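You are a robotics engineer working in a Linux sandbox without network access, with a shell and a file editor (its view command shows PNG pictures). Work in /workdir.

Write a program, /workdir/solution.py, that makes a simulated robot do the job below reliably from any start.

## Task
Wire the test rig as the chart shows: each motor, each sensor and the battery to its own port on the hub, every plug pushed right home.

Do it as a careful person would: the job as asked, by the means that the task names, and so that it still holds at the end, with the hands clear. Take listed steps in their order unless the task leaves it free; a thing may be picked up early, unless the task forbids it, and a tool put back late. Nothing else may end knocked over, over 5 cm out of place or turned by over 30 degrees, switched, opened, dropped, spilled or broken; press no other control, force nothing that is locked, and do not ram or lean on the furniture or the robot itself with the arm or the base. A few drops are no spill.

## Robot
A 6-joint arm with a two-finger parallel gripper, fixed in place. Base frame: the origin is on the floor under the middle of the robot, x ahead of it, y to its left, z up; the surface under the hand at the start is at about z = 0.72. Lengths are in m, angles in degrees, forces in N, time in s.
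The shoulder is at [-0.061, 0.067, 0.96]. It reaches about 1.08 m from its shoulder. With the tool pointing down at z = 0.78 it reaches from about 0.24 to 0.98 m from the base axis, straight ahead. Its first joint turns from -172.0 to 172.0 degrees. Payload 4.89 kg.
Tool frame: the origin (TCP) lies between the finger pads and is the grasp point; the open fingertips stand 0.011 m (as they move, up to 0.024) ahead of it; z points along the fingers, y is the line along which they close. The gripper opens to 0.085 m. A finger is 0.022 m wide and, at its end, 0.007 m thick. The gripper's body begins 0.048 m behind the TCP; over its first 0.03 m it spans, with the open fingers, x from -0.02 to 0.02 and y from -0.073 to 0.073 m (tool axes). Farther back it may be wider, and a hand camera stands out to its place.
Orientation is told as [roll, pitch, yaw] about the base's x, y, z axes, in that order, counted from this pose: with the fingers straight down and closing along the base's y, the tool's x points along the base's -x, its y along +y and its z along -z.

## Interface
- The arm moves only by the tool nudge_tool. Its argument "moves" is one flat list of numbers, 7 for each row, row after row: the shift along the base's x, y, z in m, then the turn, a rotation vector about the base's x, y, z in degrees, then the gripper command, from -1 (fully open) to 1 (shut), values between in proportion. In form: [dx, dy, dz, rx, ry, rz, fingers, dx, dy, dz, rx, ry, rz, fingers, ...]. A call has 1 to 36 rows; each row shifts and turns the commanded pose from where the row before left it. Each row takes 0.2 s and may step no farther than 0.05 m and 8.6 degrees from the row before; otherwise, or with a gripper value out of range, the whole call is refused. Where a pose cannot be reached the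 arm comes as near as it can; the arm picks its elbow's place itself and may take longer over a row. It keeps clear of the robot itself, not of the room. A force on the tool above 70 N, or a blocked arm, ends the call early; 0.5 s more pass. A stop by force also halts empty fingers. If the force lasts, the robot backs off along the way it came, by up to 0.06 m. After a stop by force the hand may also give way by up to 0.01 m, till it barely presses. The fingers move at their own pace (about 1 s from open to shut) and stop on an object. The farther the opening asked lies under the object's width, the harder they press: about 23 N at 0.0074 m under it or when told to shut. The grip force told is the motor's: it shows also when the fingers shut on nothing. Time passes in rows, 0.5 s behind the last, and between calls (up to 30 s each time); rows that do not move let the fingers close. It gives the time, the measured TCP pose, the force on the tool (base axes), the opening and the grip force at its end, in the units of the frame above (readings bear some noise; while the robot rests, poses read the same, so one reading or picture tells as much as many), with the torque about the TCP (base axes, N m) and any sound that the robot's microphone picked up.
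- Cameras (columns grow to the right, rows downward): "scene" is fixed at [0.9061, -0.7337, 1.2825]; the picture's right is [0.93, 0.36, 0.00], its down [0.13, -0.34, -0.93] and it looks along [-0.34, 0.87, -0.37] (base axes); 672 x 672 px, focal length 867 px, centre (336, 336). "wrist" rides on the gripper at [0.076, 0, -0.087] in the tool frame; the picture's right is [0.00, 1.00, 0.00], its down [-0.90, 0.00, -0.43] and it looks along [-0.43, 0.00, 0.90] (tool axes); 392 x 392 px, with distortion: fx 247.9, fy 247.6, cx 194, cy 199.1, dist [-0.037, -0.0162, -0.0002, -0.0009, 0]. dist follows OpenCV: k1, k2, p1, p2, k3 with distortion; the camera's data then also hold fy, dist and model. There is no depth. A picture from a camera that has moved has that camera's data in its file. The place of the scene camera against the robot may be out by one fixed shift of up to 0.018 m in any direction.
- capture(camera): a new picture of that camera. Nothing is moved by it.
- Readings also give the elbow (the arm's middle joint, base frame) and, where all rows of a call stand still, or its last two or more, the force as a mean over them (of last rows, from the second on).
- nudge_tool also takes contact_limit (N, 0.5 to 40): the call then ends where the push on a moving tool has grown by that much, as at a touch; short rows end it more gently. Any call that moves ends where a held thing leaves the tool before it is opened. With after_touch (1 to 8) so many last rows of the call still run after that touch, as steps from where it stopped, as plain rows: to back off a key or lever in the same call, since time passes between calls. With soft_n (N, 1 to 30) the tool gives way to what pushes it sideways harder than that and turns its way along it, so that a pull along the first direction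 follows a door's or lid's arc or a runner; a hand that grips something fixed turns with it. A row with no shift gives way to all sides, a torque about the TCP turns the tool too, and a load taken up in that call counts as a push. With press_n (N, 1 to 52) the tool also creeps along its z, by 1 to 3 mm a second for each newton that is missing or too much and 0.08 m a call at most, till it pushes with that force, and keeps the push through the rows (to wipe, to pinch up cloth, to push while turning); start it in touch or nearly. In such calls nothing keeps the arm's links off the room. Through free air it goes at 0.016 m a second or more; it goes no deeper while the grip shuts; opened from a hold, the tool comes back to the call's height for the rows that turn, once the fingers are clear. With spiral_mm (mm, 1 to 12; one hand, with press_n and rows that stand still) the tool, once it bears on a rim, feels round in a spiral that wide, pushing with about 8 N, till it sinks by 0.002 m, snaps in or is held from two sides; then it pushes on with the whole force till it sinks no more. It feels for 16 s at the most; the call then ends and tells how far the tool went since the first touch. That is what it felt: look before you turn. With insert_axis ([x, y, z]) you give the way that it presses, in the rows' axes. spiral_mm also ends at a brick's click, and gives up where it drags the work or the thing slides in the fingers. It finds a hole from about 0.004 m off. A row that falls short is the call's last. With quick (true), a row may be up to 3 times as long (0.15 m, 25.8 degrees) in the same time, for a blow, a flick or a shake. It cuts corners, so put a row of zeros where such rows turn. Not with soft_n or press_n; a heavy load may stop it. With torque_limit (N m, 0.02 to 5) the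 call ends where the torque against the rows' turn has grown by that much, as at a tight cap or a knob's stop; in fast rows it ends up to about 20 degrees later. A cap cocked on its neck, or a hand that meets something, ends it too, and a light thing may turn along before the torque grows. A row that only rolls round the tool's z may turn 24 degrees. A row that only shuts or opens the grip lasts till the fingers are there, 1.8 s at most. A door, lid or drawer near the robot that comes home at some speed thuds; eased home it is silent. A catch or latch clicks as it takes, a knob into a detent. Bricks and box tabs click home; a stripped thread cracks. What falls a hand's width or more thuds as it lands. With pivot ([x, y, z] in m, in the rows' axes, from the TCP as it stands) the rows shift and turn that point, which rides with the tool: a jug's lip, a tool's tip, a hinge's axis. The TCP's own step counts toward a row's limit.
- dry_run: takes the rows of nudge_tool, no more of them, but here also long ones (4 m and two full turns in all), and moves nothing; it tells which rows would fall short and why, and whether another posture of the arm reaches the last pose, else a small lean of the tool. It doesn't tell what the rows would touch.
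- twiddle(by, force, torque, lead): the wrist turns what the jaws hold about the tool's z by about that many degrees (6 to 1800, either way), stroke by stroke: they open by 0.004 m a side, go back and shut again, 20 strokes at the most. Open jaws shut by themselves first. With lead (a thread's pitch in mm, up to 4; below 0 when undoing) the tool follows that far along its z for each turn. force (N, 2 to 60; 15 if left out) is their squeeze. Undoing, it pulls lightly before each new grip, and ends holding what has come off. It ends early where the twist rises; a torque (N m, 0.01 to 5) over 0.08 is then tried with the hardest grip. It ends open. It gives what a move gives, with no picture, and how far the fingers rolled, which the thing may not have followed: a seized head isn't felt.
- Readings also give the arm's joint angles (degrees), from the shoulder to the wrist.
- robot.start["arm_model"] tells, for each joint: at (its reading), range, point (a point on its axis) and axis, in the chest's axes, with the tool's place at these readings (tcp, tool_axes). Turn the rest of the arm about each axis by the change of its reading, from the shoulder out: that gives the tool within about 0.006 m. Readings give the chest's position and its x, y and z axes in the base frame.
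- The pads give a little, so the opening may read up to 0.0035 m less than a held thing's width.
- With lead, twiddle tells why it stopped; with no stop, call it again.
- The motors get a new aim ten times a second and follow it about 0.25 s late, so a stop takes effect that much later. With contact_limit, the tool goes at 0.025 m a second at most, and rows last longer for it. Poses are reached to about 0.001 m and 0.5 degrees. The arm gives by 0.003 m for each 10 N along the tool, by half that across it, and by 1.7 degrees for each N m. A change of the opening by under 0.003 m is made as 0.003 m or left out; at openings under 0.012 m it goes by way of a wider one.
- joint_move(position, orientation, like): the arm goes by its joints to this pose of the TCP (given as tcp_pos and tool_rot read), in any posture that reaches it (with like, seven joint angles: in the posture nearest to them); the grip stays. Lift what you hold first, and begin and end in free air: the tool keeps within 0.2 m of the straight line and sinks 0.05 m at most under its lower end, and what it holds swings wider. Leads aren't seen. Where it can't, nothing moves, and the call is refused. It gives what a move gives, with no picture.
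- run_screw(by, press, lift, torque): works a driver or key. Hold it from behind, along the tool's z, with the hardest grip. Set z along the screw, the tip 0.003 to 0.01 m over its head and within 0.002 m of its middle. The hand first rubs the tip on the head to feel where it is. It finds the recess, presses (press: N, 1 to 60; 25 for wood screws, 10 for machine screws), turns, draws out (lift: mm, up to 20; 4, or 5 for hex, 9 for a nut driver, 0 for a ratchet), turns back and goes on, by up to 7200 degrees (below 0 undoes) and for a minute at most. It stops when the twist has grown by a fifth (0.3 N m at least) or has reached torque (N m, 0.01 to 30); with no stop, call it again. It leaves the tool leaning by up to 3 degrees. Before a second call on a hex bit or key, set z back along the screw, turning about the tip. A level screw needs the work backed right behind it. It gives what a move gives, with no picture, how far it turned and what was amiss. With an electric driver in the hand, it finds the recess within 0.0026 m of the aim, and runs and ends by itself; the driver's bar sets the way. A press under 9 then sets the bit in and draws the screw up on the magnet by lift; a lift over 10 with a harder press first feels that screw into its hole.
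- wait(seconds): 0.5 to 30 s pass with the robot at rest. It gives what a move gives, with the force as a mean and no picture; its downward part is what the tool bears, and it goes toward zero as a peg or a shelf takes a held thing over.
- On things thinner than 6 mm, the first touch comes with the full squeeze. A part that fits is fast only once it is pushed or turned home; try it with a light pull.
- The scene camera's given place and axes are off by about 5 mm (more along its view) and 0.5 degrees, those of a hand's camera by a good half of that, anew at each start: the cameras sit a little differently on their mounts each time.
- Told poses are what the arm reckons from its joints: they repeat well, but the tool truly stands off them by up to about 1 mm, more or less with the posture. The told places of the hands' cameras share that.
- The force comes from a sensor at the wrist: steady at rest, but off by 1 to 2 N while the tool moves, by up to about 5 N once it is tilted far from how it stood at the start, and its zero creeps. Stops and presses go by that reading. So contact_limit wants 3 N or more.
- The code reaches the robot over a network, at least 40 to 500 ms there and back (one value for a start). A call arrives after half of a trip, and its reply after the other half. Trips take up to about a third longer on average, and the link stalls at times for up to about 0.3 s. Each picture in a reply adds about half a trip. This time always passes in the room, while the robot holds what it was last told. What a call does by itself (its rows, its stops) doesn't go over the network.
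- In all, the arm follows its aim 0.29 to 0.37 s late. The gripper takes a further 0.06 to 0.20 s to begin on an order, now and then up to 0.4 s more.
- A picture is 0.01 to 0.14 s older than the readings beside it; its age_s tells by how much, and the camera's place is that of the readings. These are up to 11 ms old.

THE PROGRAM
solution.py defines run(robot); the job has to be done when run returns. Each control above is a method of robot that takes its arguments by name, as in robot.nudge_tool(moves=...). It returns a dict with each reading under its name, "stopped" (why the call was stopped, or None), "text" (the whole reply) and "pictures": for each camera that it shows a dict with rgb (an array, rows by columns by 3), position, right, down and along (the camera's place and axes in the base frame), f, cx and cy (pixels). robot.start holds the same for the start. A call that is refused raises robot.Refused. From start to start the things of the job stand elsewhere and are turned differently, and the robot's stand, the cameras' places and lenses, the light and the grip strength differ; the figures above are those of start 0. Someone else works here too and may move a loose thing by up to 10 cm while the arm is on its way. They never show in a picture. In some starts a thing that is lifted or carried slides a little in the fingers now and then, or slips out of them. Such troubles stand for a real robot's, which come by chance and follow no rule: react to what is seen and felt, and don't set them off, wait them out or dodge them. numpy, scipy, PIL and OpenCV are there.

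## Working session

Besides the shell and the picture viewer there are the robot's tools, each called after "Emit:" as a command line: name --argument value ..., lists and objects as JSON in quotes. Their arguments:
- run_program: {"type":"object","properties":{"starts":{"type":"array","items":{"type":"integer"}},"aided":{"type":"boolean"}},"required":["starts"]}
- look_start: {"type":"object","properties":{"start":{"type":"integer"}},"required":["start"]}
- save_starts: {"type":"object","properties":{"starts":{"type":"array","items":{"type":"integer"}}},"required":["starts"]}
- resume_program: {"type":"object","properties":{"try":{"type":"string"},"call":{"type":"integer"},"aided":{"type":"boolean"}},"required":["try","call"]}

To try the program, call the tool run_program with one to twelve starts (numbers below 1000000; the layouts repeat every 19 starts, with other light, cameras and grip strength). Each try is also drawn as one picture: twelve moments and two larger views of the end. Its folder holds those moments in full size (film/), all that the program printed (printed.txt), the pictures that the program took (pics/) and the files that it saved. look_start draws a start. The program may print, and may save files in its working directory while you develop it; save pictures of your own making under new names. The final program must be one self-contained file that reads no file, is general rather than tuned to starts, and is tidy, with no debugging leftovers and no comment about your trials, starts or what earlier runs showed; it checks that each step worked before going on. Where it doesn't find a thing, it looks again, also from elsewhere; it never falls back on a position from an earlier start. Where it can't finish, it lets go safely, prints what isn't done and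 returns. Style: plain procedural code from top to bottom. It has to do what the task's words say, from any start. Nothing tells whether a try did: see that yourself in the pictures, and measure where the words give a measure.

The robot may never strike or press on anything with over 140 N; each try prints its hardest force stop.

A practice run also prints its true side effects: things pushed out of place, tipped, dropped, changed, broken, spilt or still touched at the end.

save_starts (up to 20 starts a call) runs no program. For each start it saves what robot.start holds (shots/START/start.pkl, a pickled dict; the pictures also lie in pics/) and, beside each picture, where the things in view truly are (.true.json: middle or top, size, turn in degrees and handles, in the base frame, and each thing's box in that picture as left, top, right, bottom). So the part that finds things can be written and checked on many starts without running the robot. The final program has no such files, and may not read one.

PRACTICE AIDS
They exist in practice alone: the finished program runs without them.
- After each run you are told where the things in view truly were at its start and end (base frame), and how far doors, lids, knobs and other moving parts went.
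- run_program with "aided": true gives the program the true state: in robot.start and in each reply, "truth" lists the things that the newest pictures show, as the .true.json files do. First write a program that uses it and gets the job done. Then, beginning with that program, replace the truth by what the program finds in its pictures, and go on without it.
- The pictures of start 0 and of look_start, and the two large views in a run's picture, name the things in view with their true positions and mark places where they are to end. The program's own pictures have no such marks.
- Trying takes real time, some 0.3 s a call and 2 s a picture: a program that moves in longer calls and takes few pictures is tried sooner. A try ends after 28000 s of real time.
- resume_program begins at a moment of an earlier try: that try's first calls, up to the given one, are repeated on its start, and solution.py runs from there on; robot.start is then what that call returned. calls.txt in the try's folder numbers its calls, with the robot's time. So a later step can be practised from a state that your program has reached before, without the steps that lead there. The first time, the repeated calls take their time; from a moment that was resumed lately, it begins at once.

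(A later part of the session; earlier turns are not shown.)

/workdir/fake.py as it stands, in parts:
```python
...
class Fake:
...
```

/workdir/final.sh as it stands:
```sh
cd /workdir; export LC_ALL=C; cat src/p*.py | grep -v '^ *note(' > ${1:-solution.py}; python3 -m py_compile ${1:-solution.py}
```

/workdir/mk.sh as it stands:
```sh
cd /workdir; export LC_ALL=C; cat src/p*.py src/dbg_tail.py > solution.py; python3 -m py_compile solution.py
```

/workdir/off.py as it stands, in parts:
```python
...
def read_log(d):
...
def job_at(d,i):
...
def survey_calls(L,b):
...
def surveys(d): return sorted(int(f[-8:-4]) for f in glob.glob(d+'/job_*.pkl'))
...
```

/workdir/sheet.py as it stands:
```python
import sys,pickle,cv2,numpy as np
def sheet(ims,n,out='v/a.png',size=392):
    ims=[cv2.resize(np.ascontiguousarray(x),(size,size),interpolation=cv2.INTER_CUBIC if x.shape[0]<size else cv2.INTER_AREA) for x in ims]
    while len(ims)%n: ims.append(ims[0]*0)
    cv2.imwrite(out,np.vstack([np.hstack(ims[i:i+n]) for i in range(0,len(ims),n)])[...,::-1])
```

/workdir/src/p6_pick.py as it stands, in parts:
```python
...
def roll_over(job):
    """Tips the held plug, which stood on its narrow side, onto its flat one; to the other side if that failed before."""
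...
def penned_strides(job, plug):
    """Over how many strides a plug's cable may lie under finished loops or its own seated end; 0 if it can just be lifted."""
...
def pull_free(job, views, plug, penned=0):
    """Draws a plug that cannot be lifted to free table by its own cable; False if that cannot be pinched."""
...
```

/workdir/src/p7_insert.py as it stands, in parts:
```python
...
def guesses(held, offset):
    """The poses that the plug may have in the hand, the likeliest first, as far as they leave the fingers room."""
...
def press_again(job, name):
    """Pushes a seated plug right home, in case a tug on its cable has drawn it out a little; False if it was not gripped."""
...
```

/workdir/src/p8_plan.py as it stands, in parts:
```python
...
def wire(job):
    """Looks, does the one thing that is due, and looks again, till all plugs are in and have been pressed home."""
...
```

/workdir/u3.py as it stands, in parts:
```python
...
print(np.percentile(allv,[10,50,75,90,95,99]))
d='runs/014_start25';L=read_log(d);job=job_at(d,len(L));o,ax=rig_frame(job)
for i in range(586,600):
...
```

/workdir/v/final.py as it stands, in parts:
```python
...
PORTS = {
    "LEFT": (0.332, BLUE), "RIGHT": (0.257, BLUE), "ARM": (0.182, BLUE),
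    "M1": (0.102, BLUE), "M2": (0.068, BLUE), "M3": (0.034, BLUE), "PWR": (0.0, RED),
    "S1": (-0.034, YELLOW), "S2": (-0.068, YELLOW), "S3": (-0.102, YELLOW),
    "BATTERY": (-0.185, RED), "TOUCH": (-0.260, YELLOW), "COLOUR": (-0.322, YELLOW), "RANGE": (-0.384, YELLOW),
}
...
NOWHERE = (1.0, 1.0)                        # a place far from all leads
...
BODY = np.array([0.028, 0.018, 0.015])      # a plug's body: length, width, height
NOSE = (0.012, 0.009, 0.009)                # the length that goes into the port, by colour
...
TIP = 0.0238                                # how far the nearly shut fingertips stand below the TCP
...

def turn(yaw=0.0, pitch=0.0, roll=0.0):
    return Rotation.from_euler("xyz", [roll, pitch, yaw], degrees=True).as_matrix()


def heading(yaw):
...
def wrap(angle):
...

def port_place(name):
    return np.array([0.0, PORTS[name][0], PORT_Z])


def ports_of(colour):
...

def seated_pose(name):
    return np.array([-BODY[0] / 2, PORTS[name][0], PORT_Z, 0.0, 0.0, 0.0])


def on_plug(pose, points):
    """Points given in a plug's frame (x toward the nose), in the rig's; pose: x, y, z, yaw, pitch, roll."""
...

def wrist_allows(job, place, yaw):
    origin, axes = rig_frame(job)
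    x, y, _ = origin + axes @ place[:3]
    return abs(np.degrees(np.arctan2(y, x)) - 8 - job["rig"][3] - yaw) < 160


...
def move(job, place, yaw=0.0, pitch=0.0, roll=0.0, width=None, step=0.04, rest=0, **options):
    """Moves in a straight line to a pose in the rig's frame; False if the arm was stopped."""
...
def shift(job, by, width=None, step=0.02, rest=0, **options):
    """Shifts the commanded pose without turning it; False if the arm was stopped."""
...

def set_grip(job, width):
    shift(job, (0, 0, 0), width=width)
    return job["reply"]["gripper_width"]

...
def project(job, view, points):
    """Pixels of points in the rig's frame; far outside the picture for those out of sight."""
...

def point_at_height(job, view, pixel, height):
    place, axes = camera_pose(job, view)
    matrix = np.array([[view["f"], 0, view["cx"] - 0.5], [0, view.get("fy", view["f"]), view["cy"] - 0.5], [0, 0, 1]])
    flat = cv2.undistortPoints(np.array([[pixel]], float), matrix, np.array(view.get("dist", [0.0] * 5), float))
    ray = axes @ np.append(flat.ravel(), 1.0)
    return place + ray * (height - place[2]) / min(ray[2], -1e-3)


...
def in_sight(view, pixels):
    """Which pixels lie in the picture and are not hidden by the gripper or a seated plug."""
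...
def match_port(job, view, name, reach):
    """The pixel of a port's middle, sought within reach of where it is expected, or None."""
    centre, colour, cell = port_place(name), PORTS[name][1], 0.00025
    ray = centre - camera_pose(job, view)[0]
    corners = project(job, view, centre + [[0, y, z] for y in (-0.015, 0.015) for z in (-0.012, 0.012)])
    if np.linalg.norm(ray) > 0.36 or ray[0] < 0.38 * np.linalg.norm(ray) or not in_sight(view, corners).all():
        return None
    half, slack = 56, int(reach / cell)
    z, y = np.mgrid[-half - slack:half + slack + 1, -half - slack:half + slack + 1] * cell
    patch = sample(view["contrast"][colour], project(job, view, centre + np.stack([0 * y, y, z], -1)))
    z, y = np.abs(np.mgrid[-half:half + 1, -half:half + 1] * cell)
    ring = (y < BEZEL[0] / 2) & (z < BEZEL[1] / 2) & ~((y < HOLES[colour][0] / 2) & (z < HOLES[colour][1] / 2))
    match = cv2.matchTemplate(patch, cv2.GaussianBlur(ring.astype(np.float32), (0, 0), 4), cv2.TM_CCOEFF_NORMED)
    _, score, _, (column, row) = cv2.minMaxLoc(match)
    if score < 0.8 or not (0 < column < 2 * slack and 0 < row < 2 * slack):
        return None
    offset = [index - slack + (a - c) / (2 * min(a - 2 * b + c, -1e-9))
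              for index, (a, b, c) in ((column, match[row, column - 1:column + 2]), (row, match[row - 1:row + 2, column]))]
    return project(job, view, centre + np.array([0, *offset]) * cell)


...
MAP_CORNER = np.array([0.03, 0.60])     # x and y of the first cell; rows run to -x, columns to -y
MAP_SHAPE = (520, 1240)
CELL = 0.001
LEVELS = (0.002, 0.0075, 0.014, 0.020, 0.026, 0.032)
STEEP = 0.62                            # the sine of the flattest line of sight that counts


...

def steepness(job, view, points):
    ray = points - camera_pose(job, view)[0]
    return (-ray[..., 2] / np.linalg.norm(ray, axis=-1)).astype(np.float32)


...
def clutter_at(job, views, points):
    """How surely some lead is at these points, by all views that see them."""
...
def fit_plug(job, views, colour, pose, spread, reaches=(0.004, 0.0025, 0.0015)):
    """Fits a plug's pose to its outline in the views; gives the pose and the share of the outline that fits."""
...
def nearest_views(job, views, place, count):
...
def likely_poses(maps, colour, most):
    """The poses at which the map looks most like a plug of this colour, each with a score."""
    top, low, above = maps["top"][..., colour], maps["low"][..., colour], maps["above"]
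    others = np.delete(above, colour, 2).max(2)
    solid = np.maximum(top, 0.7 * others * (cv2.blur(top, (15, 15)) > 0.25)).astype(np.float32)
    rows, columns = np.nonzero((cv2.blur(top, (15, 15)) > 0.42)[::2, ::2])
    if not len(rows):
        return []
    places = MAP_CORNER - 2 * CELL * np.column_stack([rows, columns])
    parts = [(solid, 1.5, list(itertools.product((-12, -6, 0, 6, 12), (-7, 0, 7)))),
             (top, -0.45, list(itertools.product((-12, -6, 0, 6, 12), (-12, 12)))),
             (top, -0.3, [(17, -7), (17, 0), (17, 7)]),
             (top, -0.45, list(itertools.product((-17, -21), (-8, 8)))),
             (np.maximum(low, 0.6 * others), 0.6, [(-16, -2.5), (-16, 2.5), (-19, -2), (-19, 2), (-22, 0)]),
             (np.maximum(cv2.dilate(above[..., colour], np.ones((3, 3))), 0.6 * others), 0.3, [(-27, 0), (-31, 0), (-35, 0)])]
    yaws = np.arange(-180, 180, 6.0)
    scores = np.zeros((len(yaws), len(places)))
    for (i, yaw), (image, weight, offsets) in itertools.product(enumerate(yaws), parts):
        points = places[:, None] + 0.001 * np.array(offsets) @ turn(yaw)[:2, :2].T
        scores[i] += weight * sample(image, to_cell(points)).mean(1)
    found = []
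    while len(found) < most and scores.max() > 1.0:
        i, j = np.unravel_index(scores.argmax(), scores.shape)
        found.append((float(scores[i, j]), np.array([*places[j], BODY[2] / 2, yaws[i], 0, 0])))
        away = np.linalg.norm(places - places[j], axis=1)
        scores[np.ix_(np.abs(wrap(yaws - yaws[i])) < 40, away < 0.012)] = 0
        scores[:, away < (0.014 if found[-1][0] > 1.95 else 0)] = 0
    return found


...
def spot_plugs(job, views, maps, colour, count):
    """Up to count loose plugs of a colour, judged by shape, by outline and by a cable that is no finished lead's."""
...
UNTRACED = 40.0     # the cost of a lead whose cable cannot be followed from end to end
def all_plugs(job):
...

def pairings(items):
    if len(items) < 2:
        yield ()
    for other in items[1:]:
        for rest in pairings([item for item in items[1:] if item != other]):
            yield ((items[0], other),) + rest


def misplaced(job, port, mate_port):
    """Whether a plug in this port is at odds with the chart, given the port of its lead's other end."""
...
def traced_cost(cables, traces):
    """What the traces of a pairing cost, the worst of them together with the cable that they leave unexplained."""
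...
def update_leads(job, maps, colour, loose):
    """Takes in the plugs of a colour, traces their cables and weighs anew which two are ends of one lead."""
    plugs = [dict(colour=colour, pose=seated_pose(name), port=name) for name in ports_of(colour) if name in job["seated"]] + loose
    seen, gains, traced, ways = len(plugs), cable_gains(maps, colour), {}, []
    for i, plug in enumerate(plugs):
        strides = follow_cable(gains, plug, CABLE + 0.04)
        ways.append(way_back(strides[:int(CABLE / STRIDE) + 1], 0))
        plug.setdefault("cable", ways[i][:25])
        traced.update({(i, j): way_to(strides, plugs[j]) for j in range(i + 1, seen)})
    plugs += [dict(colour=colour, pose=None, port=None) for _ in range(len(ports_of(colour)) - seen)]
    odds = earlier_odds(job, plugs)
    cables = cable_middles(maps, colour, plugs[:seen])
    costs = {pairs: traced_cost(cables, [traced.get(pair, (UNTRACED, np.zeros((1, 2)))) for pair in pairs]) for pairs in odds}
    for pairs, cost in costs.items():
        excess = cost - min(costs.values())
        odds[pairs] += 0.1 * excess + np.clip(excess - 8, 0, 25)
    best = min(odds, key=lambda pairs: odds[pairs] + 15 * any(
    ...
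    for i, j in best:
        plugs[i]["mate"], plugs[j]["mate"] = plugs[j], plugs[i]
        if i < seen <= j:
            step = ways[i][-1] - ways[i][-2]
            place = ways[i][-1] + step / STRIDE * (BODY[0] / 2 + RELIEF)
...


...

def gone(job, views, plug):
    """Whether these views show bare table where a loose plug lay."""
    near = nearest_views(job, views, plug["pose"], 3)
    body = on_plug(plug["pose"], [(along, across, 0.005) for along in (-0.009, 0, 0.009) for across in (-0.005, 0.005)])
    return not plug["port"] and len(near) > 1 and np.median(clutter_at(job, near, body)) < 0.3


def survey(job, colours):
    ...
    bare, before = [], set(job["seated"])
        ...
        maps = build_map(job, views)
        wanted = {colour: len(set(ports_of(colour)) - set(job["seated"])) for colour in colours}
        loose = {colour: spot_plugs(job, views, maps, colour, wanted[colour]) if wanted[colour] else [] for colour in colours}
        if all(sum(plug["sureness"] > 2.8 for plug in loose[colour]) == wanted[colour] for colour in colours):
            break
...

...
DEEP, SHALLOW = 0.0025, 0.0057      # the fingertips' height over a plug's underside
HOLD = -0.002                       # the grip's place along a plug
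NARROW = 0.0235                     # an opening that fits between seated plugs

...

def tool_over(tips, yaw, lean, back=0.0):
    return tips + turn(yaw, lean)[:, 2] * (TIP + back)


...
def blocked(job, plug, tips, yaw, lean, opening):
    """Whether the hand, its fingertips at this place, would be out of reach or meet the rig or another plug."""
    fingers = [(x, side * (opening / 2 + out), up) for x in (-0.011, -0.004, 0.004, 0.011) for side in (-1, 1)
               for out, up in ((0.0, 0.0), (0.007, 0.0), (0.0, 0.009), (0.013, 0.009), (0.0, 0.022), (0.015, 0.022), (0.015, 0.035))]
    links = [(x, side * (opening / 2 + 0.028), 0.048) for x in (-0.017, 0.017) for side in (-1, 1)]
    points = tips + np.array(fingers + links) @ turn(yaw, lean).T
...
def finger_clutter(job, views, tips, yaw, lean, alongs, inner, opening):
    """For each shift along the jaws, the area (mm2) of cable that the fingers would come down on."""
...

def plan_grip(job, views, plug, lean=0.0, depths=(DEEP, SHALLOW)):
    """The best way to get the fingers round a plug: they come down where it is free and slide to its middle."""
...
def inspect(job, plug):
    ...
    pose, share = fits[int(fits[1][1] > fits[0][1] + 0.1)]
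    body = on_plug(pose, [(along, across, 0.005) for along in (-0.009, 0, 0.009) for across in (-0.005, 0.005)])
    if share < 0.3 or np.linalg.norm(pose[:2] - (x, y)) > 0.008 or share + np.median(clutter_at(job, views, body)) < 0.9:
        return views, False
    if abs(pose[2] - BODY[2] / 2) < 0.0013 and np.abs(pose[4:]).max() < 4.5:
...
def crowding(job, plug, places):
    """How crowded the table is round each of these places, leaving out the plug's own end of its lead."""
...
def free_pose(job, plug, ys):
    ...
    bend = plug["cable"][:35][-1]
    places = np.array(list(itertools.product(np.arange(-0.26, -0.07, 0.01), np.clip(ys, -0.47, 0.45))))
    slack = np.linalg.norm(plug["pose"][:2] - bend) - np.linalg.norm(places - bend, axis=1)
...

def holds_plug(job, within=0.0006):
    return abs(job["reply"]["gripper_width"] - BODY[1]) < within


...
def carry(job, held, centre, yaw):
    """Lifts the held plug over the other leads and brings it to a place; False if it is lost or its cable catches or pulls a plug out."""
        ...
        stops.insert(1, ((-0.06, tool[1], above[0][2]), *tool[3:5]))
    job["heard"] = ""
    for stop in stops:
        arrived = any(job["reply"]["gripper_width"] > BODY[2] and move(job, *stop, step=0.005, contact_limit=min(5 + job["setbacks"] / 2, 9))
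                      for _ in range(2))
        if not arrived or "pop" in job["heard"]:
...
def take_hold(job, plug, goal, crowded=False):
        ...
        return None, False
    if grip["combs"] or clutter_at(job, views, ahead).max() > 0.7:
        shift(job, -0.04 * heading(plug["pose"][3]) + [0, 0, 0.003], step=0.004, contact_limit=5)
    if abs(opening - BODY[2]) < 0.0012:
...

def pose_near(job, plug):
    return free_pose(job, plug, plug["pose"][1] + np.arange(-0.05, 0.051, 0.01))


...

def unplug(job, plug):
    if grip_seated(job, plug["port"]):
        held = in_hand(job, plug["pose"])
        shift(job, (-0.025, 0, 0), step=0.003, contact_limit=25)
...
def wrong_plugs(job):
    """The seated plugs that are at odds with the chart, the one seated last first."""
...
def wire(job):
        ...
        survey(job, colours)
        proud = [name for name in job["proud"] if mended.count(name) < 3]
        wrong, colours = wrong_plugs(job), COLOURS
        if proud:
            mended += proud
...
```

```bash
cd /workdir && export LC_ALL=C; for f in src/p*.py; do awk -v f=$f 'length>120 && $0 !~ /^ *note\(/ {print f":"FNR": "$0}' $f; done | sed 's/^src\///'
```

```text
p1_motion.py:16:     return np.array([*((job["reply"]["tcp_pos"] - origin) @ axes), wound + wrap(yaw - wound) - job["rig"][3], pitch, roll])
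p2_camera.py:15:     yellow = np.minimum(np.maximum(0.80 - ground, 0.25), np.interp(green, (215, 250), (80, 46)) / (green + 15))   # glare pales it
p2_camera.py:19:     return dict(picture, tint=np.clip(np.dstack(tints), 0, 1.2).astype(np.float32), glare=((green > 246) & (blue > 150)).astype(np.uint8),
p2_camera.py:20:                 contrast=(blue - red, red - green, green - blue / (1 - 0.8 * wood_warmth)), on_hand=on_hand, opening=opening)
p3_rig.py:54:               for index, (a, b, c) in ((column, match[row, column - 1:column + 2]), (row, match[row - 1:row + 2, column]))]
p3_rig.py:65:             found.append((view, np.array([port_place(name) for name in names]), np.array([pixels[name] for name in names])))
p3z_chart.py:54:     ranked = sorted(((scores[range(len(words)), order].sum(), order) for order in itertools.permutations(range(len(words)))), reverse=True)
p4_map.py:23:     """How surely a colour is at a place, from the views' weighted sum and the view that, without glare, shows it least."""
p4_map.py:51:         pixels, steep = (cv2.resize(coarse[top:top + high, left:left + wide], None, fx=4, fy=4) for coarse in (pixels, steep))
p4_map.py:62:     witnesses[:int(MAP_CORNER[0] / CELL) + 9, int((MAP_CORNER[1] - 0.36) / CELL):int((MAP_CORNER[1] + 0.41) / CELL)] = 0   # the rig
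p4_map.py:132:             return np.concatenate([((project(job, view, on_plug(guess + change * spread, points)) - seen) * normals).sum(1)
p4_map.py:146:     seeing = [view for view in views if in_sight(view, project(job, view, place[None, :3]))[0] and steepness(job, view, place[:3]) > STEEP]
p4_map.py:164:              (np.maximum(cv2.dilate(above[..., colour], np.ones((3, 3))), 0.6 * others), 0.3, [(-27, 0), (-31, 0), (-35, 0)])]
p4_map.py:193:         pose, share = fit_plug(job, nearest_views(job, views, pose, 4), colour, pose, (0.004, 0.004, 0.0008, 8, 2, 2), (0.004, 0.002))
p4_map.py:237:         if plug["port"] in job["seated"] and plug["mate"]["port"] in job["seated"] and plug["port"] < plug["mate"]["port"]:
p4_map.py:283:         costs = totals + (aside / 0.002) ** 2 + (kink / 18) ** 2 + np.minimum(wrong, 2) * wrong + 1e3 * (np.abs(ahead) > 0.004)
p5_leads.py:69:     plugs = [dict(colour=colour, pose=seated_pose(name), port=name) for name in ports_of(colour) if name in job["seated"]] + loose
p5_leads.py:79:     costs = {pairs: traced_cost(cables, [traced.get(pair, (UNTRACED, np.zeros((1, 2)))) for pair in pairs]) for pairs in odds}
p5_leads.py:85:     job["plugs"][colour], job["odds"][colour] = plugs, {pairs: min(cost - min(odds.values()), 120) for pairs, cost in odds.items()}
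p5_leads.py:103:         filled = clutter_at(job, near, on_plug(home, list(itertools.product((-0.01, -0.004), (-0.004, 0.004), [BODY[2] / 2])))).mean()
p5_leads.py:109:         if name not in job["seated"] and len(near) > 1 and filled > 0.7 and share > 0.8 and np.abs(pose - home)[1:3].max() < 0.0015:
p5_leads.py:136:         changed = [PORTS[name][1] for name in before ^ set(job["seated"])] + [plug["colour"] for plug in all_plugs(job) if gone(job, bare, plug)]
p5_leads.py:142:         loose = {colour: spot_plugs(job, views, maps, colour, wanted[colour]) if wanted[colour] else [] for colour in colours}
p6_pick.py:33:                for out, up in ((0.0, 0.0), (0.007, 0.0), (0.0, 0.009), (0.013, 0.009), (0.0, 0.022), (0.015, 0.022), (0.015, 0.035))]
p6_pick.py:43:             if ((x > -0.023) & (x < BODY[0] / 2 + NOSE[other["colour"]]) & (np.abs(y) < half) & (z < BODY[2] / 2 + 0.001)).any():
p6_pick.py:54:     filled = np.clip((clutter_at(job, views, points) - 0.58) / 0.15, 0, 1) * ((np.abs(y) < opening / 2 + 0.0085) | (up > 0.011))
p6_pick.py:65:         areas = finger_clutter(job, views, tips, pose[3], lean * (heading(yaw) @ way), alongs, BODY[1] / 2 + 0.003, opening)
p6_pick.py:73:                 options.append(dict(cost=float(cost), down=tips + along * way, hold=tips + hold * way, combs=along < hold,
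p6_pick.py:88:     if share < 0.3 or np.linalg.norm(pose[:2] - (x, y)) > 0.008 or share + np.median(clutter_at(job, views, body)) < 0.9:
p6_pick.py:112:     """Shuts the fingers on a plug, gently at first; gives the opening, 0 if they did not get there or caught more than it."""
p6_pick.py:155:     costs = crowding(job, plug, places) + np.maximum(0.6 * slack, -0.25 * slack) + 0.3 * np.abs(places[:, 1] - np.mean(ys))
p6_pick.py:166:     """Tips the held plug, which stood on its narrow side, onto its flat one; to the other side if that failed before."""
p6_pick.py:180:     """Over how many strides a plug's cable may lie under finished loops or its own seated end; 0 if it can just be lifted."""
p6_pick.py:185:             loop = cv2.convexHull(np.vstack([other["pose"][:2], other["cable"], other["mate"]["pose"][:2]]).astype(np.float32))
p6_pick.py:190:     overhung = np.flatnonzero(np.linalg.norm(points[:10, None] - mate["cable"][:36], axis=2).min(1) < 0.012) if mate["port"] else ()
p6_pick.py:191:     return next((i for i in range(first, min(len(points), 62)) if not inside[i:i + 4].any()), max(overhung, default=-1) + 1)
p6_pick.py:197:     others = np.vstack([NOWHERE] + [other["cable"] for other in all_plugs(job) if other is not plug and other is not plug["mate"]])
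p6_pick.py:219:     costs = crowding(job, plug, (place if penned else plug["pose"][:2]) + pulls[:, :2]) + 0.3 * np.linalg.norm(pulls, axis=1)
p7_insert.py:18:     """Lifts the held plug over the other leads and brings it to a place; False if it is lost or its cable catches or pulls a plug out."""
p7_insert.py:26:         arrived = any(job["reply"]["gripper_width"] > BODY[2] and move(job, *stop, step=0.005, contact_limit=min(5 + job["setbacks"] / 2, 9))
p7_insert.py:39:         shift(job, (0, 0, max(BODY[2] / 2 - (turn(0, tool[4]) @ held[:3])[2], TIP + 0.003) - tool[2]), step=0.005, contact_limit=4)
p7_insert.py:50:     lines = np.array([[(offset - BODY[0] / 2, aside, 0.0005 - BODY[2] / 2) for offset in offsets] for aside in (-0.007, -0.006, 0.006, 0.007)])
p7_insert.py:63:     errors = [(0, 0, 0, 0, 5, 0), (0, 0, 0, 0, -5, 0), (0, 0, 0.002, 0, 0, 0), (0, 0, -0.002, 0, 0, 0), (0, 0.002, 0, 0, 0, 0), (0, -0.002, 0, 0, 0, 0)]
p7_insert.py:112:     """Grips a loose plug; gives its pose in the hand and whether the grip is a clean one, or None if it is not had this time."""
p7_insert.py:121:     grip = plan_grip(job, views, plug, lean, (SHALLOW,) if crowded or lean else (DEEP, SHALLOW)) if there else dict(cost=np.inf)
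p7_insert.py:131:     ahead = on_plug(plug["pose"], list(itertools.product(np.arange(0.018, 0.03, 0.002), (-0.012, -0.008, 0.008, 0.012), (0.004, 0.009))))
p7_insert.py:172:     if (clean or job["setbacks"] > 3 and holds_plug(job)) and carry(job, held, port_place(name) + [-0.042, 0, 0.005], 0.0):
p7_insert.py:197:     """Pushes a seated plug right home, in case a tug on its cable has drawn it out a little; False if it was not gripped."""
p8_plan.py:9:     corners = np.array([(0, right), (-0.06, right), (far, (left + right) / 2 - 0.045), (far, (left + right) / 2 + 0.045), (-0.06, left), (0, left)])
p8_plan.py:28:     return min(finger_clutter(job, near, np.array([*pose[:2], SHALLOW]), pose[3], 0.0, [HOLD], BODY[1] / 2 + 0.003, 0.026)[0] / 60, 1.0)
p8_plan.py:37:     """The plugs of other leads that must be laid aside lest this link cover them, the outermost first, each with its new y."""
p8_plan.py:66:     """The next plug to move, and the port that it goes into or the y at which it is laid aside; None if there is none."""
p8_plan.py:91:     wrong = [plug for plug in all_plugs(job) if plug["port"] in job["seated"] and misplaced(job, plug["port"], plug["mate"]["port"])]
p8_plan.py:116:                 colours = tuple(colour for colour in COLOURS if colour == plug["colour"] or set(ports_of(colour)) - set(job["seated"]))
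p8_plan.py:117:         elif unpressed := [name for name in PORTS if name in job["seated"] and name not in job["pressed"] and mended.count(name) < 6]:
p8_plan.py:175:     faulty = set(PORTS) - (set(job["seated"]) & job["pressed"]) | set(job["proud"]) | {plug["port"] for plug in wrong_plugs(job)}
```

```bash
cd /workdir && cat > tidy1.py <<'EOF'
def sub(f,a,b):
    import glob
    p=glob.glob('src/'+f+'_*.py')[0];s=open(p).read();assert s.count(a)==1,(f,a,s.count(a));open(p,'w').write(s.replace(a,b))
sub('p0','''def turn(yaw=0.0, pitch=0.0, roll=0.0):
''','''# ---------------------------------------------------------------- geometry

def turn(yaw=0.0, pitch=0.0, roll=0.0):
''')
sub('p0','''def port_place(name):''','''def grid(*axes):
    """All points with one value from each of these axes."""
    return np.array(list(itertools.product(*axes)))


def port_place(name):''')
sub('p0','''def seated_pose(name):''','''def empty_ports(job, colour):
    return [name for name in ports_of(colour) if name not in job["seated"]]


def seated_pose(name):''')
sub('p1','''    return np.array([*((job["reply"]["tcp_pos"] - origin) @ axes), wound + wrap(yaw - wound) - job["rig"][3], pitch, roll])
''','''    place = (job["reply"]["tcp_pos"] - origin) @ axes
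    return np.array([*place, wound + wrap(yaw - wound) - job["rig"][3], pitch, roll])
''')
sub('p1','''def wrist_allows(job, place, yaw):
''','''def wrist_allows(job, place, yaw):
    """Whether the last joint can give the tool this yaw at this place."""
''')
sub('p1','''def set_grip(job, width):
''','''def set_grip(job, width):
    """Asks for an opening and gives the one that is reached."""
''')
sub('p2','''    yellow = np.minimum(np.maximum(0.80 - ground, 0.25), np.interp(green, (215, 250), (80, 46)) / (green + 15))   # glare pales it
''','''    paled = np.interp(green, (215, 250), (80, 46)) / (green + 15)       # bright light washes yellow out
    yellow = np.minimum(np.maximum(0.80 - ground, 0.25), paled)
''')
sub('p2','''    return dict(picture, tint=np.clip(np.dstack(tints), 0, 1.2).astype(np.float32), glare=((green > 246) & (blue > 150)).astype(np.uint8),
                contrast=(blue - red, red - green, green - blue / (1 - 0.8 * wood_warmth)), on_hand=on_hand, opening=opening)
''','''    return dict(picture, on_hand=on_hand, opening=opening,
                tint=np.clip(np.dstack(tints), 0, 1.2).astype(np.float32),
                contrast=(blue - red, red - green, green - blue / (1 - 0.8 * wood_warmth)),
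                glare=((green > 246) & (blue > 150)).astype(np.uint8))
''')
sub('p2','''def point_at_height(job, view, pixel, height):
''','''def point_at_height(job, view, pixel, height):
    """The point at this height that shows at a pixel."""
''')
sub('p3','''    offset = [index - slack + (a - c) / (2 * min(a - 2 * b + c, -1e-9))
              for index, (a, b, c) in ((column, match[row, column - 1:column + 2]), (row, match[row - 1:row + 2, column]))]
''','''    peaks = (column, match[row, column - 1:column + 2]), (row, match[row - 1:row + 2, column])
    offset = [index - slack + (a - c) / (2 * min(a - 2 * b + c, -1e-9)) for index, (a, b, c) in peaks]
''')
sub('p3','''            found.append((view, np.array([port_place(name) for name in names]), np.array([pixels[name] for name in names])))
''','''            places = np.array([port_place(name) for name in names])
            found.append((view, places, np.array([pixels[name] for name in names])))
''')
sub('p3z','''    ranked = sorted(((scores[range(len(words)), order].sum(), order) for order in itertools.permutations(range(len(words)))), reverse=True)
''','''    rows = range(len(words))
    ranked = sorted(((scores[rows, order].sum(), order) for order in itertools.permutations(rows)), reverse=True)
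''')
sub('p4','''    """How surely a colour is at a place, from the views' weighted sum and the view that, without glare, shows it least."""''',
 '''    """How surely a colour is at a place, from the views' weighted sum and the glare-free view that shows it least."""''')
sub('p4','''def steepness(job, view, points):
''','''def steepness(job, view, points):
    """The sine of the angle at which a view looks down on these points."""
''')
sub('p4','''        pixels, steep = (cv2.resize(coarse[top:top + high, left:left + wide], None, fx=4, fy=4) for coarse in (pixels, steep))
''','''        box = np.s_[top:top + high, left:left + wide]
        pixels, steep = (cv2.resize(coarse[box], None, fx=4, fy=4) for coarse in (pixels, steep))
''')
sub('p4','''    witnesses[:int(MAP_CORNER[0] / CELL) + 9, int((MAP_CORNER[1] - 0.36) / CELL):int((MAP_CORNER[1] + 0.41) / CELL)] = 0   # the rig
''','''    witnesses[RIG_CELLS] = 0
''')
sub('p4','''CELL = 0.001
LEVELS = (0.002, 0.0075, 0.014, 0.020, 0.026, 0.032)
''','''CELL = 0.001
RIG_CELLS = np.s_[:39, 240:1010]        # those under the rig itself
LEVELS = (0.002, 0.0075, 0.014, 0.020, 0.026, 0.032)
''')
print(int(0.03/0.001)+9,int((0.60-0.36)/0.001),int((0.60+0.41)/0.001))
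sub('p4','''            return np.concatenate([((project(job, view, on_plug(guess + change * spread, points)) - seen) * normals).sum(1)
''','''            trial = guess + change * spread
            return np.concatenate([((project(job, view, on_plug(trial, points)) - seen) * normals).sum(1)
''')
sub('p4','''    seeing = [view for view in views if in_sight(view, project(job, view, place[None, :3]))[0] and steepness(job, view, place[:3]) > STEEP]
''','''    """The views that look most straight down on a place."""
    seeing = [view for view in views
              if in_sight(view, project(job, view, place[None, :3]))[0] and steepness(job, view, place[:3]) > STEEP]
''')
sub('p4','''    parts = [(solid, 1.5, list(itertools.product((-12, -6, 0, 6, 12), (-7, 0, 7)))),
             (top, -0.45, list(itertools.product((-12, -6, 0, 6, 12), (-12, 12)))),
             (top, -0.3, [(17, -7), (17, 0), (17, 7)]),
             (top, -0.45, list(itertools.product((-17, -21), (-8, 8)))),
             (np.maximum(low, 0.6 * others), 0.6, [(-16, -2.5), (-16, 2.5), (-19, -2), (-19, 2), (-22, 0)]),
             (np.maximum(cv2.dilate(above[..., colour], np.ones((3, 3))), 0.6 * others), 0.3, [(-27, 0), (-31, 0), (-35, 0)])]
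''','''    relief = np.maximum(low, 0.6 * others)
    cable = np.maximum(cv2.dilate(above[..., colour], np.ones((3, 3))), 0.6 * others)
    parts = [(solid, 1.5, grid((-12, -6, 0, 6, 12), (-7, 0, 7))),       # map, weight, points on the plug in mm
             (top, -0.45, grid((-12, -6, 0, 6, 12), (-12, 12))),
             (top, -0.3, [(17, -7), (17, 0), (17, 7)]),
             (top, -0.45, grid((-17, -21), (-8, 8))),
             (relief, 0.6, [(-16, -2.5), (-16, 2.5), (-19, -2), (-19, 2), (-22, 0)]),
             (cable, 0.3, [(-27, 0), (-31, 0), (-35, 0)])]
''')
sub('p4','''        pose, share = fit_plug(job, nearest_views(job, views, pose, 4), colour, pose, (0.004, 0.004, 0.0008, 8, 2, 2), (0.004, 0.002))
''','''        near = nearest_views(job, views, pose, 4)
        pose, share = fit_plug(job, near, colour, pose, (0.004, 0.004, 0.0008, 8, 2, 2), (0.004, 0.002))
''')
sub('p4','''        if plug["port"] in job["seated"] and plug["mate"]["port"] in job["seated"] and plug["port"] < plug["mate"]["port"]:
''','''        port, mate_port = plug["port"], plug["mate"]["port"]
        if port in job["seated"] and mate_port in job["seated"] and port < mate_port:
''')
sub('p4','''        costs = totals + (aside / 0.002) ** 2 + (kink / 18) ** 2 + np.minimum(wrong, 2) * wrong + 1e3 * (np.abs(ahead) > 0.004)
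''','''        costs = totals + (aside / 0.002) ** 2 + (kink / 18) ** 2 + np.minimum(wrong, 2) * wrong
        costs += 1e3 * (np.abs(ahead) > 0.004)
''')
sub('p5','''def pairings(items):
''','''def pairings(items):
    """All ways to split the items into pairs."""
''')
sub('p5','''    plugs = [dict(colour=colour, pose=seated_pose(name), port=name) for name in ports_of(colour) if name in job["seated"]] + loose
''','''    filled = [name for name in ports_of(colour) if name in job["seated"]]
    plugs = [dict(colour=colour, pose=seated_pose(name), port=name) for name in filled] + loose
''')
sub('p5','''    costs = {pairs: traced_cost(cables, [traced.get(pair, (UNTRACED, np.zeros((1, 2)))) for pair in pairs]) for pairs in odds}
''','''    unseen = UNTRACED, np.zeros((1, 2))
    costs = {pairs: traced_cost(cables, [traced.get(pair, unseen) for pair in pairs]) for pairs in odds}
''')
sub('p5','''    job["plugs"][colour], job["odds"][colour] = plugs, {pairs: min(cost - min(odds.values()), 120) for pairs, cost in odds.items()}
''','''    job["plugs"][colour] = plugs
    job["odds"][colour] = {pairs: min(cost - min(odds.values()), 120) for pairs, cost in odds.items()}
''')
sub('p5','''        if i < seen <= j:
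''','''        if i < seen <= j:       # a plug that does not show is taken to lie where its cable ends
''')
sub('p5','''on_plug(home, list(itertools.product((-0.01, -0.004), (-0.004, 0.004), [BODY[2] / 2])))).mean()''','''on_plug(home, grid((-0.01, -0.004), (-0.004, 0.004), [BODY[2] / 2]))).mean()''')
sub('p5','''        if name not in job["seated"] and len(near) > 1 and filled > 0.7 and share > 0.8 and np.abs(pose - home)[1:3].max() < 0.0015:
''','''        plain = len(near) > 1 and filled > 0.7 and share > 0.8 and np.abs(pose - home)[1:3].max() < 0.0015
        if plain and name not in job["seated"]:
''')
sub('p5','''        changed = [PORTS[name][1] for name in before ^ set(job["seated"])] + [plug["colour"] for plug in all_plugs(job) if gone(job, bare, plug)]
        if set(changed) - set(colours):
''','''        changed = {PORTS[name][1] for name in before ^ set(job["seated"])}
        changed |= {plug["colour"] for plug in all_plugs(job) if gone(job, bare, plug)}
        if changed - set(colours):
''')
sub('p5','''        wanted = {colour: len(set(ports_of(colour)) - set(job["seated"])) for colour in colours}
        loose = {colour: spot_plugs(job, views, maps, colour, wanted[colour]) if wanted[colour] else [] for colour in colours}
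''','''        wanted = {colour: len(empty_ports(job, colour)) for colour in colours}
        loose = {colour: spot_plugs(job, views, maps, colour, count) if count else []
                 for colour, count in wanted.items()}
''')
sub('p6','''def tool_over(tips, yaw, lean, back=0.0):
''','''def tool_over(tips, yaw, lean, back=0.0):
    """The tool's place that puts the fingertips at a place, or that far back from it."""
''')
sub('p6','''    fingers = [(x, side * (opening / 2 + out), up) for x in (-0.011, -0.004, 0.004, 0.011) for side in (-1, 1)
               for out, up in ((0.0, 0.0), (0.007, 0.0), (0.0, 0.009), (0.013, 0.009), (0.0, 0.022), (0.015, 0.022), (0.015, 0.035))]
''','''    profile = (0.0, 0.0), (0.007, 0.0), (0.0, 0.009), (0.013, 0.009), (0.0, 0.022), (0.015, 0.022), (0.015, 0.035)
    fingers = [(x, side * (opening / 2 + out), up)
               for x in (-0.011, -0.004, 0.004, 0.011) for side in (-1, 1) for out, up in profile]
''')
sub('p6','''            if ((x > -0.023) & (x < BODY[0] / 2 + NOSE[other["colour"]]) & (np.abs(y) < half) & (z < BODY[2] / 2 + 0.001)).any():
''','''            front = BODY[0] / 2 + NOSE[other["colour"]]
            if ((x > -0.023) & (x < front) & (np.abs(y) < half) & (z < BODY[2] / 2 + 0.001)).any():
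''')
sub('p6','''    filled = np.clip((clutter_at(job, views, points) - 0.58) / 0.15, 0, 1) * ((np.abs(y) < opening / 2 + 0.0085) | (up > 0.011))
''','''    swept = (np.abs(y) < opening / 2 + 0.0085) | (up > 0.011)
    filled = np.clip((clutter_at(job, views, points) - 0.58) / 0.15, 0, 1) * swept
''')
sub('p6','''        areas = finger_clutter(job, views, tips, pose[3], lean * (heading(yaw) @ way), alongs, BODY[1] / 2 + 0.003, opening)
''','''        areas = finger_clutter(job, views, tips, pose[3], lean * (heading(yaw) @ way), alongs, BESIDE, opening)
''')
sub('p6','''NARROW = 0.0235 ''','''BESIDE = BODY[1] / 2 + 0.003        # from a plug's middle to where its own colour has faded in the pictures
NARROW = 0.0235 ''')
sub('p6','''                options.append(dict(cost=float(cost), down=tips + along * way, hold=tips + hold * way, combs=along < hold,
                                    yaw=yaw, lean=lean, opening=opening))
''','''                options.append(dict(cost=float(cost), down=tips + along * way, hold=tips + hold * way,
                                    combs=along < hold, yaw=yaw, lean=lean, opening=opening))
''')
sub('p6','''    body = on_plug(pose, [(along, across, 0.005) for along in (-0.009, 0, 0.009) for across in (-0.005, 0.005)])
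    if share < 0.3 or np.linalg.norm(pose[:2] - (x, y)) > 0.008 or share + np.median(clutter_at(job, views, body)) < 0.9:
''','''    if share < 0.3 or np.linalg.norm(pose[:2] - (x, y)) > 0.008 or share + presence(job, views, pose) < 0.9:
''')
sub('p5','''def gone(job, views, plug):''','''def presence(job, views, pose):
    """How surely the views show a plug's body in this pose."""
    return np.median(clutter_at(job, views, on_plug(pose, grid((-0.009, 0, 0.009), (-0.005, 0.005), [0.005]))))


def gone(job, views, plug):''')
sub('p5','''    body = on_plug(plug["pose"], [(along, across, 0.005) for along in (-0.009, 0, 0.009) for across in (-0.005, 0.005)])
    return not plug["port"] and len(near) > 1 and np.median(clutter_at(job, near, body)) < 0.3
''','''    return not plug["port"] and len(near) > 1 and presence(job, near, plug["pose"]) < 0.3
''')
sub('p6','''    """Shuts the fingers on a plug, gently at first; gives the opening, 0 if they did not get there or caught more than it."""''',
 '''    """Shuts the fingers on a plug, gently at first; gives the opening, 0 if they fell short or caught more than it."""''')
sub('p6','''    places = np.array(list(itertools.product(np.arange(-0.26, -0.07, 0.01), np.clip(ys, -0.47, 0.45))))''','''    places = grid(np.arange(-0.26, -0.07, 0.01), np.clip(ys, -0.47, 0.45))''')
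sub('p6','''    costs = crowding(job, plug, places) + np.maximum(0.6 * slack, -0.25 * slack) + 0.3 * np.abs(places[:, 1] - np.mean(ys))
    costs += 0.004 * np.maximum(np.abs(yaws) - 45, 0)
''','''    costs = crowding(job, plug, places) + np.maximum(0.6 * slack, -0.25 * slack)
    costs += 0.3 * np.abs(places[:, 1] - np.mean(ys)) + 0.004 * np.maximum(np.abs(yaws) - 45, 0)
''')
sub('p6','''    """Tips the held plug, which stood on its narrow side, onto its flat one; to the other side if that failed before."""''',
 '''    """Tips the held plug from its narrow side onto its flat one; the other way if that failed before."""''')
sub('p6','''    """Over how many strides a plug's cable may lie under finished loops or its own seated end; 0 if it can just be lifted."""''',
 '''    """For how many strides a plug's cable may lie under finished loops or its own seated end; 0 if it lies free."""''')
sub('p6','''            loop = cv2.convexHull(np.vstack([other["pose"][:2], other["cable"], other["mate"]["pose"][:2]]).astype(np.float32))
''','''            lead = np.vstack([other["pose"][:2], other["cable"], other["mate"]["pose"][:2]])
            loop = cv2.convexHull(lead.astype(np.float32))
''')
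sub('p6','''    overhung = np.flatnonzero(np.linalg.norm(points[:10, None] - mate["cable"][:36], axis=2).min(1) < 0.012) if mate["port"] else ()
    return next((i for i in range(first, min(len(points), 62)) if not inside[i:i + 4].any()), max(overhung, default=-1) + 1)
''','''    overhung = 0
    if mate["port"]:
        gaps = np.linalg.norm(points[:10, None] - mate["cable"][:36], axis=2).min(1)
        overhung = max(np.flatnonzero(gaps < 0.012) + 1, default=0)
    return next((i for i in range(first, min(len(points), 62)) if not inside[i:i + 4].any()), overhung)
''')
sub('p6','''    others = np.vstack([NOWHERE] + [other["cable"] for other in all_plugs(job) if other is not plug and other is not plug["mate"]])
''','''    strangers = [other for other in all_plugs(job) if other is not plug and other is not plug["mate"]]
    others = np.vstack([NOWHERE] + [other["cable"] for other in strangers])
''')
sub('p6','''    costs = crowding(job, plug, (place if penned else plug["pose"][:2]) + pulls[:, :2]) + 0.3 * np.linalg.norm(pulls, axis=1)
''','''    goals = (place if penned else plug["pose"][:2]) + pulls[:, :2]
    costs = crowding(job, plug, goals) + 0.3 * np.linalg.norm(pulls, axis=1)
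''')
sub('p7','''    """Lifts the held plug over the other leads and brings it to a place; False if it is lost or its cable catches or pulls a plug out."""''',
 '''    """Lifts the held plug over the other leads to a place; False if it slips or its cable catches or unplugs one."""''')
sub('p7','''    job["heard"] = ""
    for stop in stops:
        arrived = any(job["reply"]["gripper_width"] > BODY[2] and move(job, *stop, step=0.005, contact_limit=min(5 + job["setbacks"] / 2, 9))
''','''    job["heard"], limit = "", min(5 + job["setbacks"] / 2, 9)
    for stop in stops:
        arrived = any(job["reply"]["gripper_width"] > BODY[2] and move(job, *stop, step=0.005, contact_limit=limit)
''')
sub('p7','''        shift(job, (0, 0, max(BODY[2] / 2 - (turn(0, tool[4]) @ held[:3])[2], TIP + 0.003) - tool[2]), step=0.005, contact_limit=4)
''','''        lowest = max(BODY[2] / 2 - (turn(0, tool[4]) @ held[:3])[2], TIP + 0.003)
        shift(job, (0, 0, lowest - tool[2]), step=0.005, contact_limit=4)
''')
sub('p7','''    lines = np.array([[(offset - BODY[0] / 2, aside, 0.0005 - BODY[2] / 2) for offset in offsets] for aside in (-0.007, -0.006, 0.006, 0.007)])
''','''    lines = np.array([[(offset - BODY[0] / 2, aside, 0.0005 - BODY[2] / 2) for offset in offsets]
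                      for aside in (-0.007, -0.006, 0.006, 0.007)])
''')
sub('p7','''    errors = [(0, 0, 0, 0, 5, 0), (0, 0, 0, 0, -5, 0), (0, 0, 0.002, 0, 0, 0), (0, 0, -0.002, 0, 0, 0), (0, 0.002, 0, 0, 0, 0), (0, -0.002, 0, 0, 0, 0)]
    poses = [held + slide for slide in slides] + [held + slides[0] + error for error in errors]
''','''    errors = np.array([(0, 0, 0, 0, 5, 0), (0, 0, 0.002, 0, 0, 0), (0, 0.002, 0, 0, 0, 0)])
    poses = [held + slide for slide in slides]
    poses += [poses[0] + sign * error for error in errors for sign in (1, -1)]
''')
sub('p7','''    """Grips a loose plug; gives its pose in the hand and whether the grip is a clean one, or None if it is not had this time."""''',
 '''    """Grips a loose plug; gives its pose in the hand and whether the grip is a clean one.

    The pose is None if the plug was not found or was only put into a better position: drawn out by its cable,
    rolled onto its flat side or turned round.
    """''')
sub('p7','''    grip = plan_grip(job, views, plug, lean, (SHALLOW,) if crowded or lean else (DEEP, SHALLOW)) if there else dict(cost=np.inf)
''','''    depths = (SHALLOW,) if crowded or lean else (DEEP, SHALLOW)
    grip = plan_grip(job, views, plug, lean, depths) if there else dict(cost=np.inf)
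''')
sub('p6','def plan_grip(job, views, plug, lean=0.0, depths=(DEEP, SHALLOW)):','def plan_grip(job, views, plug, lean, depths):')
sub('p7','''on_plug(plug["pose"], list(itertools.product(np.arange(0.018, 0.03, 0.002), (-0.012, -0.008, 0.008, 0.012), (0.004, 0.009))))''','''on_plug(plug["pose"], grid(np.arange(0.018, 0.03, 0.002), (-0.012, -0.008, 0.008, 0.012), (0.004, 0.009)))''')
sub('p7','''    if grip["combs"] or clutter_at(job, views, ahead).max() > 0.7:
''','''    if grip["combs"] or clutter_at(job, views, ahead).max() > 0.7:      # back out from under a cable on the nose
''')
sub('p7','''    if (clean or job["setbacks"] > 3 and holds_plug(job)) and carry(job, held, port_place(name) + [-0.042, 0, 0.005], 0.0):
''','''    usable = clean or (job["setbacks"] > 3 and holds_plug(job))
    if usable and carry(job, held, port_place(name) + [-0.042, 0, 0.005], 0.0):
''')
sub('p7','''    """Pushes a seated plug right home, in case a tug on its cable has drawn it out a little; False if it was not gripped."""''',
 '''    """Pushes a seated plug right home, in case a tug has drawn it out a little; False if it was not gripped."""''')
sub('p7','''def holds_plug(job, within=0.0006):
''','''def holds_plug(job, within=0.0006):
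    """Whether the opening is that of a plug alone, held by its narrow sides."""
''')
sub('p7','''def pose_near(job, plug):
''','''def pose_near(job, plug):
    """A pose on free table close to where a plug is."""
''')
sub('p7','''def unplug(job, plug):
''','''def unplug(job, plug):
    """Draws a plug out of its port and lays it down."""
''')
sub('p8','''    corners = np.array([(0, right), (-0.06, right), (far, (left + right) / 2 - 0.045), (far, (left + right) / 2 + 0.045), (-0.06, left), (0, left)])
''','''    mid = (left + right) / 2
    corners = np.array([(0, right), (-0.06, right), (far, mid - 0.045), (far, mid + 0.045), (-0.06, left), (0, left)])
''')
sub('p8','''    return min(finger_clutter(job, near, np.array([*pose[:2], SHALLOW]), pose[3], 0.0, [HOLD], BODY[1] / 2 + 0.003, 0.026)[0] / 60, 1.0)
''','''    area = finger_clutter(job, near, np.array([*pose[:2], SHALLOW]), pose[3], 0.0, [HOLD], BESIDE, 0.026)[0]
    return min(area / 60, 1.0)
''')
sub('p8','''    """The plugs of other leads that must be laid aside lest this link cover them, the outermost first, each with its new y."""''',
 '''    """The plugs of other leads that this link would cover, the outermost first, each with a y to lay it aside at."""''')
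sub('p8','''    """The next plug to move, and the port that it goes into or the y at which it is laid aside; None if there is none."""''',
 '''    """The next plug to move, if any, and the port that it goes into or the y at which it is laid aside."""''')
sub('p8','''    wrong = [plug for plug in all_plugs(job) if plug["port"] in job["seated"] and misplaced(job, plug["port"], plug["mate"]["port"])]
''','''    wrong = [plug for plug in all_plugs(job)
             if plug["port"] in job["seated"] and misplaced(job, plug["port"], plug["mate"]["port"])]
''')
sub('p8','''if colour == plug["colour"] or set(ports_of(colour)) - set(job["seated"]))''','''if colour == plug["colour"] or empty_ports(job, colour))''')
sub('p8','''        proud = [name for name in job["proud"] if mended.count(name) < 3]
''','''        proud = [name for name in job["proud"] if mended.count(name) < 3]
        unpressed = [name for name in PORTS if name in set(job["seated"]) - job["pressed"] and mended.count(name) < 6]
''')
sub('p8','''        elif unpressed := [name for name in PORTS if name in job["seated"] and name not in job["pressed"] and mended.count(name) < 6]:
''','''        elif unpressed:
''')
sub('p8','''    faulty = set(PORTS) - (set(job["seated"]) & job["pressed"]) | set(job["proud"]) | {plug["port"] for plug in wrong_plugs(job)}
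''','''    sound = set(job["seated"]) & job["pressed"]
    faulty = (set(PORTS) - sound) | set(job["proud"]) | {plug["port"] for plug in wrong_plugs(job)}
''')
EOF
python3 tidy1.py && sh mk.sh && sh final.sh v/final.py && awk 'length>120{print FNR": "$0}' v/final.py; wc -l v/final.py; cat fake.py | head -40
```

```text
39 240 1010
1584 v/final.py
exec(open('off.py').read())
class Fake:
    def __init__(s,L,a,b):
        s.L=L;s.C=caps(L,a,b);s.r=dict(last_reply(L,a));s.w=0.018
    def nudge_tool(s,moves,**k):
        m=np.array(moves).reshape(-1,7);assert len(m)<=36 and np.isfinite(m).all()
        assert np.linalg.norm(m[:,:3],axis=1).max()<=0.05 and np.linalg.norm(m[:,3:6],axis=1).max()<=8.6
        R=Rotation.from_euler('xyz',s.r['tool_rot'],degrees=True)
        for x in m: R=Rotation.from_rotvec(x[3:6],degrees=True)*R
        e=R.as_euler('xyz',degrees=True);p=np.array(s.r['tcp_pos'])+m[:,:3].sum(0)
        w=(1-m[-1,6])/2*0.085
        s.r=dict(s.r,tcp_pos=p,tool_rot=e,gripper_width=w if w>0.001 else s.w,text='heard: snap' if k.get('contact_limit')==21 else '',stopped=None,contact_force=[0,0,0],**{'joint angles':[0,-e[2]]})
        return s.r
    def capture(s,camera):
        i=min(s.C,key=lambda i:np.linalg.norm(np.array(last_reply(s.L,i)['tcp_pos'])-s.r['tcp_pos']))
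        return dict(pictures={camera:pic(s.L,i)})
CH=[('LEFT','M2'),('RIGHT','M3'),('ARM','M1'),('BATTERY','PWR'),('TOUCH','S3'),('COLOUR','S1'),('RANGE','S2')]
def fake_job(d,prev,a,b):
    L=read_log(d);job=job_at(d,prev);new=job_at(d,b);F=Fake(L,a,b)
    job.update(robot=F,reply=F.r,proud={},last=(np.ones(2),False),chart=dict(CH+[c[::-1] for c in CH]),heard='',seated=list(job_at(d,a+1)['seated']))
    return job,F
if __name__=='__main__':
    for d,prev,a,b in (('runs/008_start0',619,636,692),('runs/008_start2',418,440,470),('runs/008_start15',515,530,553)):
        job,F=fake_job(d,prev,a,b);t0=time.time()
        survey(job,COLOURS if d[-1]=='0' else (YELLOW,));print(job['seated'],job['proud'],time.time()-t0)
        for p in job['plugs'][YELLOW]: print('  ',p['port'],p['pose'],p.get('sureness'),p['mate']['port'],len(p['cable']))
        print('wrong',[p['port'] for p in wrong_plugs(job)])
        st=next_step(job);print(st[1],st[0]['pose'],time.time()-t0)
        print(plan_pinch(job,job['views'][:4],st[0],1),time.time()-t0)
        F.w=0.003;pull_free(job,job['views'][:4],st[0],2);F.w=0.018
        plug_in(job,*st);print(time.time()-t0)
        p=[p for p in all_plugs(job) if p['port'] in job['seated']][0];press_again(job,p['port']);unplug(job,p);roll_over(job)
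    h=np.array([0.002,0,-0.022,0,0,0])
    for o in (0,0.002,-0.002,-0.004,0.007): print(o,np.array(guesses(h,o))[:,[0,1,2,4]].tolist())
```

```bash
cd /workdir && cat > t8.py <<'EOF'
import sys
SRC=sys.argv[1]
exec(open('fake.py').read().split("if __name__")[0].replace("exec(open('off.py').read())","exec(open('off.py').read().replace('/src/','/'+SRC+'/'))"))
def note(*a): pass
import hashlib
for d,k in (('runs/015_start44',0),('runs/015_start38',17),('runs/014_start25',14)):
    L=read_log(d);S=surveys(d);a=S[k];job=job_at(d,S[max(k-1,0)]);I=survey_calls(L,a);F=Fake(L,I[0],a+9);M=[]
    old=F.nudge_tool
    def rec(moves,**kw): M.append(np.round(moves,5)+0.0);return old(moves,**kw)
    F.nudge_tool=rec
    job.update(robot=F,reply=F.r,seated=list(job_at(d,a)['seated']),last=(np.ones(2),False))
    MOST_ROUNDS=2
    wire(job)
    print(d,len(M),hashlib.md5(np.concatenate(M).tobytes()).hexdigest()[:8],job['seated'][-2:],[penned_strides(job,p) for p in all_plugs(job) if not p['port']])
    p=[p for p in all_plugs(job) if not p['port']][0];F.w=0.003;pull_free(job,job['views'][:4],p,3);F.w=0.018
    p=[p for p in all_plugs(job) if p['port']]
    if p: press_again(job,p[0]['port']);unplug(job,p[0]);roll_over(job)
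    print(len(M),hashlib.md5(np.concatenate(M).tobytes()).hexdigest()[:8])
h=np.array([0.002,0,-0.022,0,0,0])
print(hashlib.md5((np.concatenate([guesses(h,o) for o in (0,0.002,-0.002,-0.004)]).round(6)+0.0).tobytes()).hexdigest()[:8])
EOF
(python3 t8.py src_old7 > v/o1.txt 2>&1 &  python3 t8.py src > v/o2.txt 2>&1; wait); cat v/o1.txt v/o2.txt
```

```text
runs/015_start44 67 18feaf35 [] [0, 0, 0, 0, 0, 0, 0, 0, 0, 0, 0, 0, 0, 0]
76 e43f9c44
runs/015_start38 47 a9ca31d6 ['S2', 'RANGE'] [0, 0, 0, 0, 0, 0]
82 e532c8c1
runs/014_start25 95 61434163 ['PWR', 'S1'] [0, 0, 0, 0, 0, 2, 0, 0, np.int64(10)]
130 0e71f71e
9a38ca9b
runs/015_start44 67 18feaf35 [] [0, 0, 0, 0, 0, 0, 0, 0, 0, 0, 0, 0, 0, 0]
76 e43f9c44
runs/015_start38 47 a9ca31d6 ['S2', 'RANGE'] [0, 0, 0, 0, 0, 0]
82 e532c8c1
runs/014_start25 95 61434163 ['PWR', 'S1'] [0, 0, 0, 0, 0, 2, 0, 0, np.int64(10)]
130 0e71f71e
9a38ca9b
```

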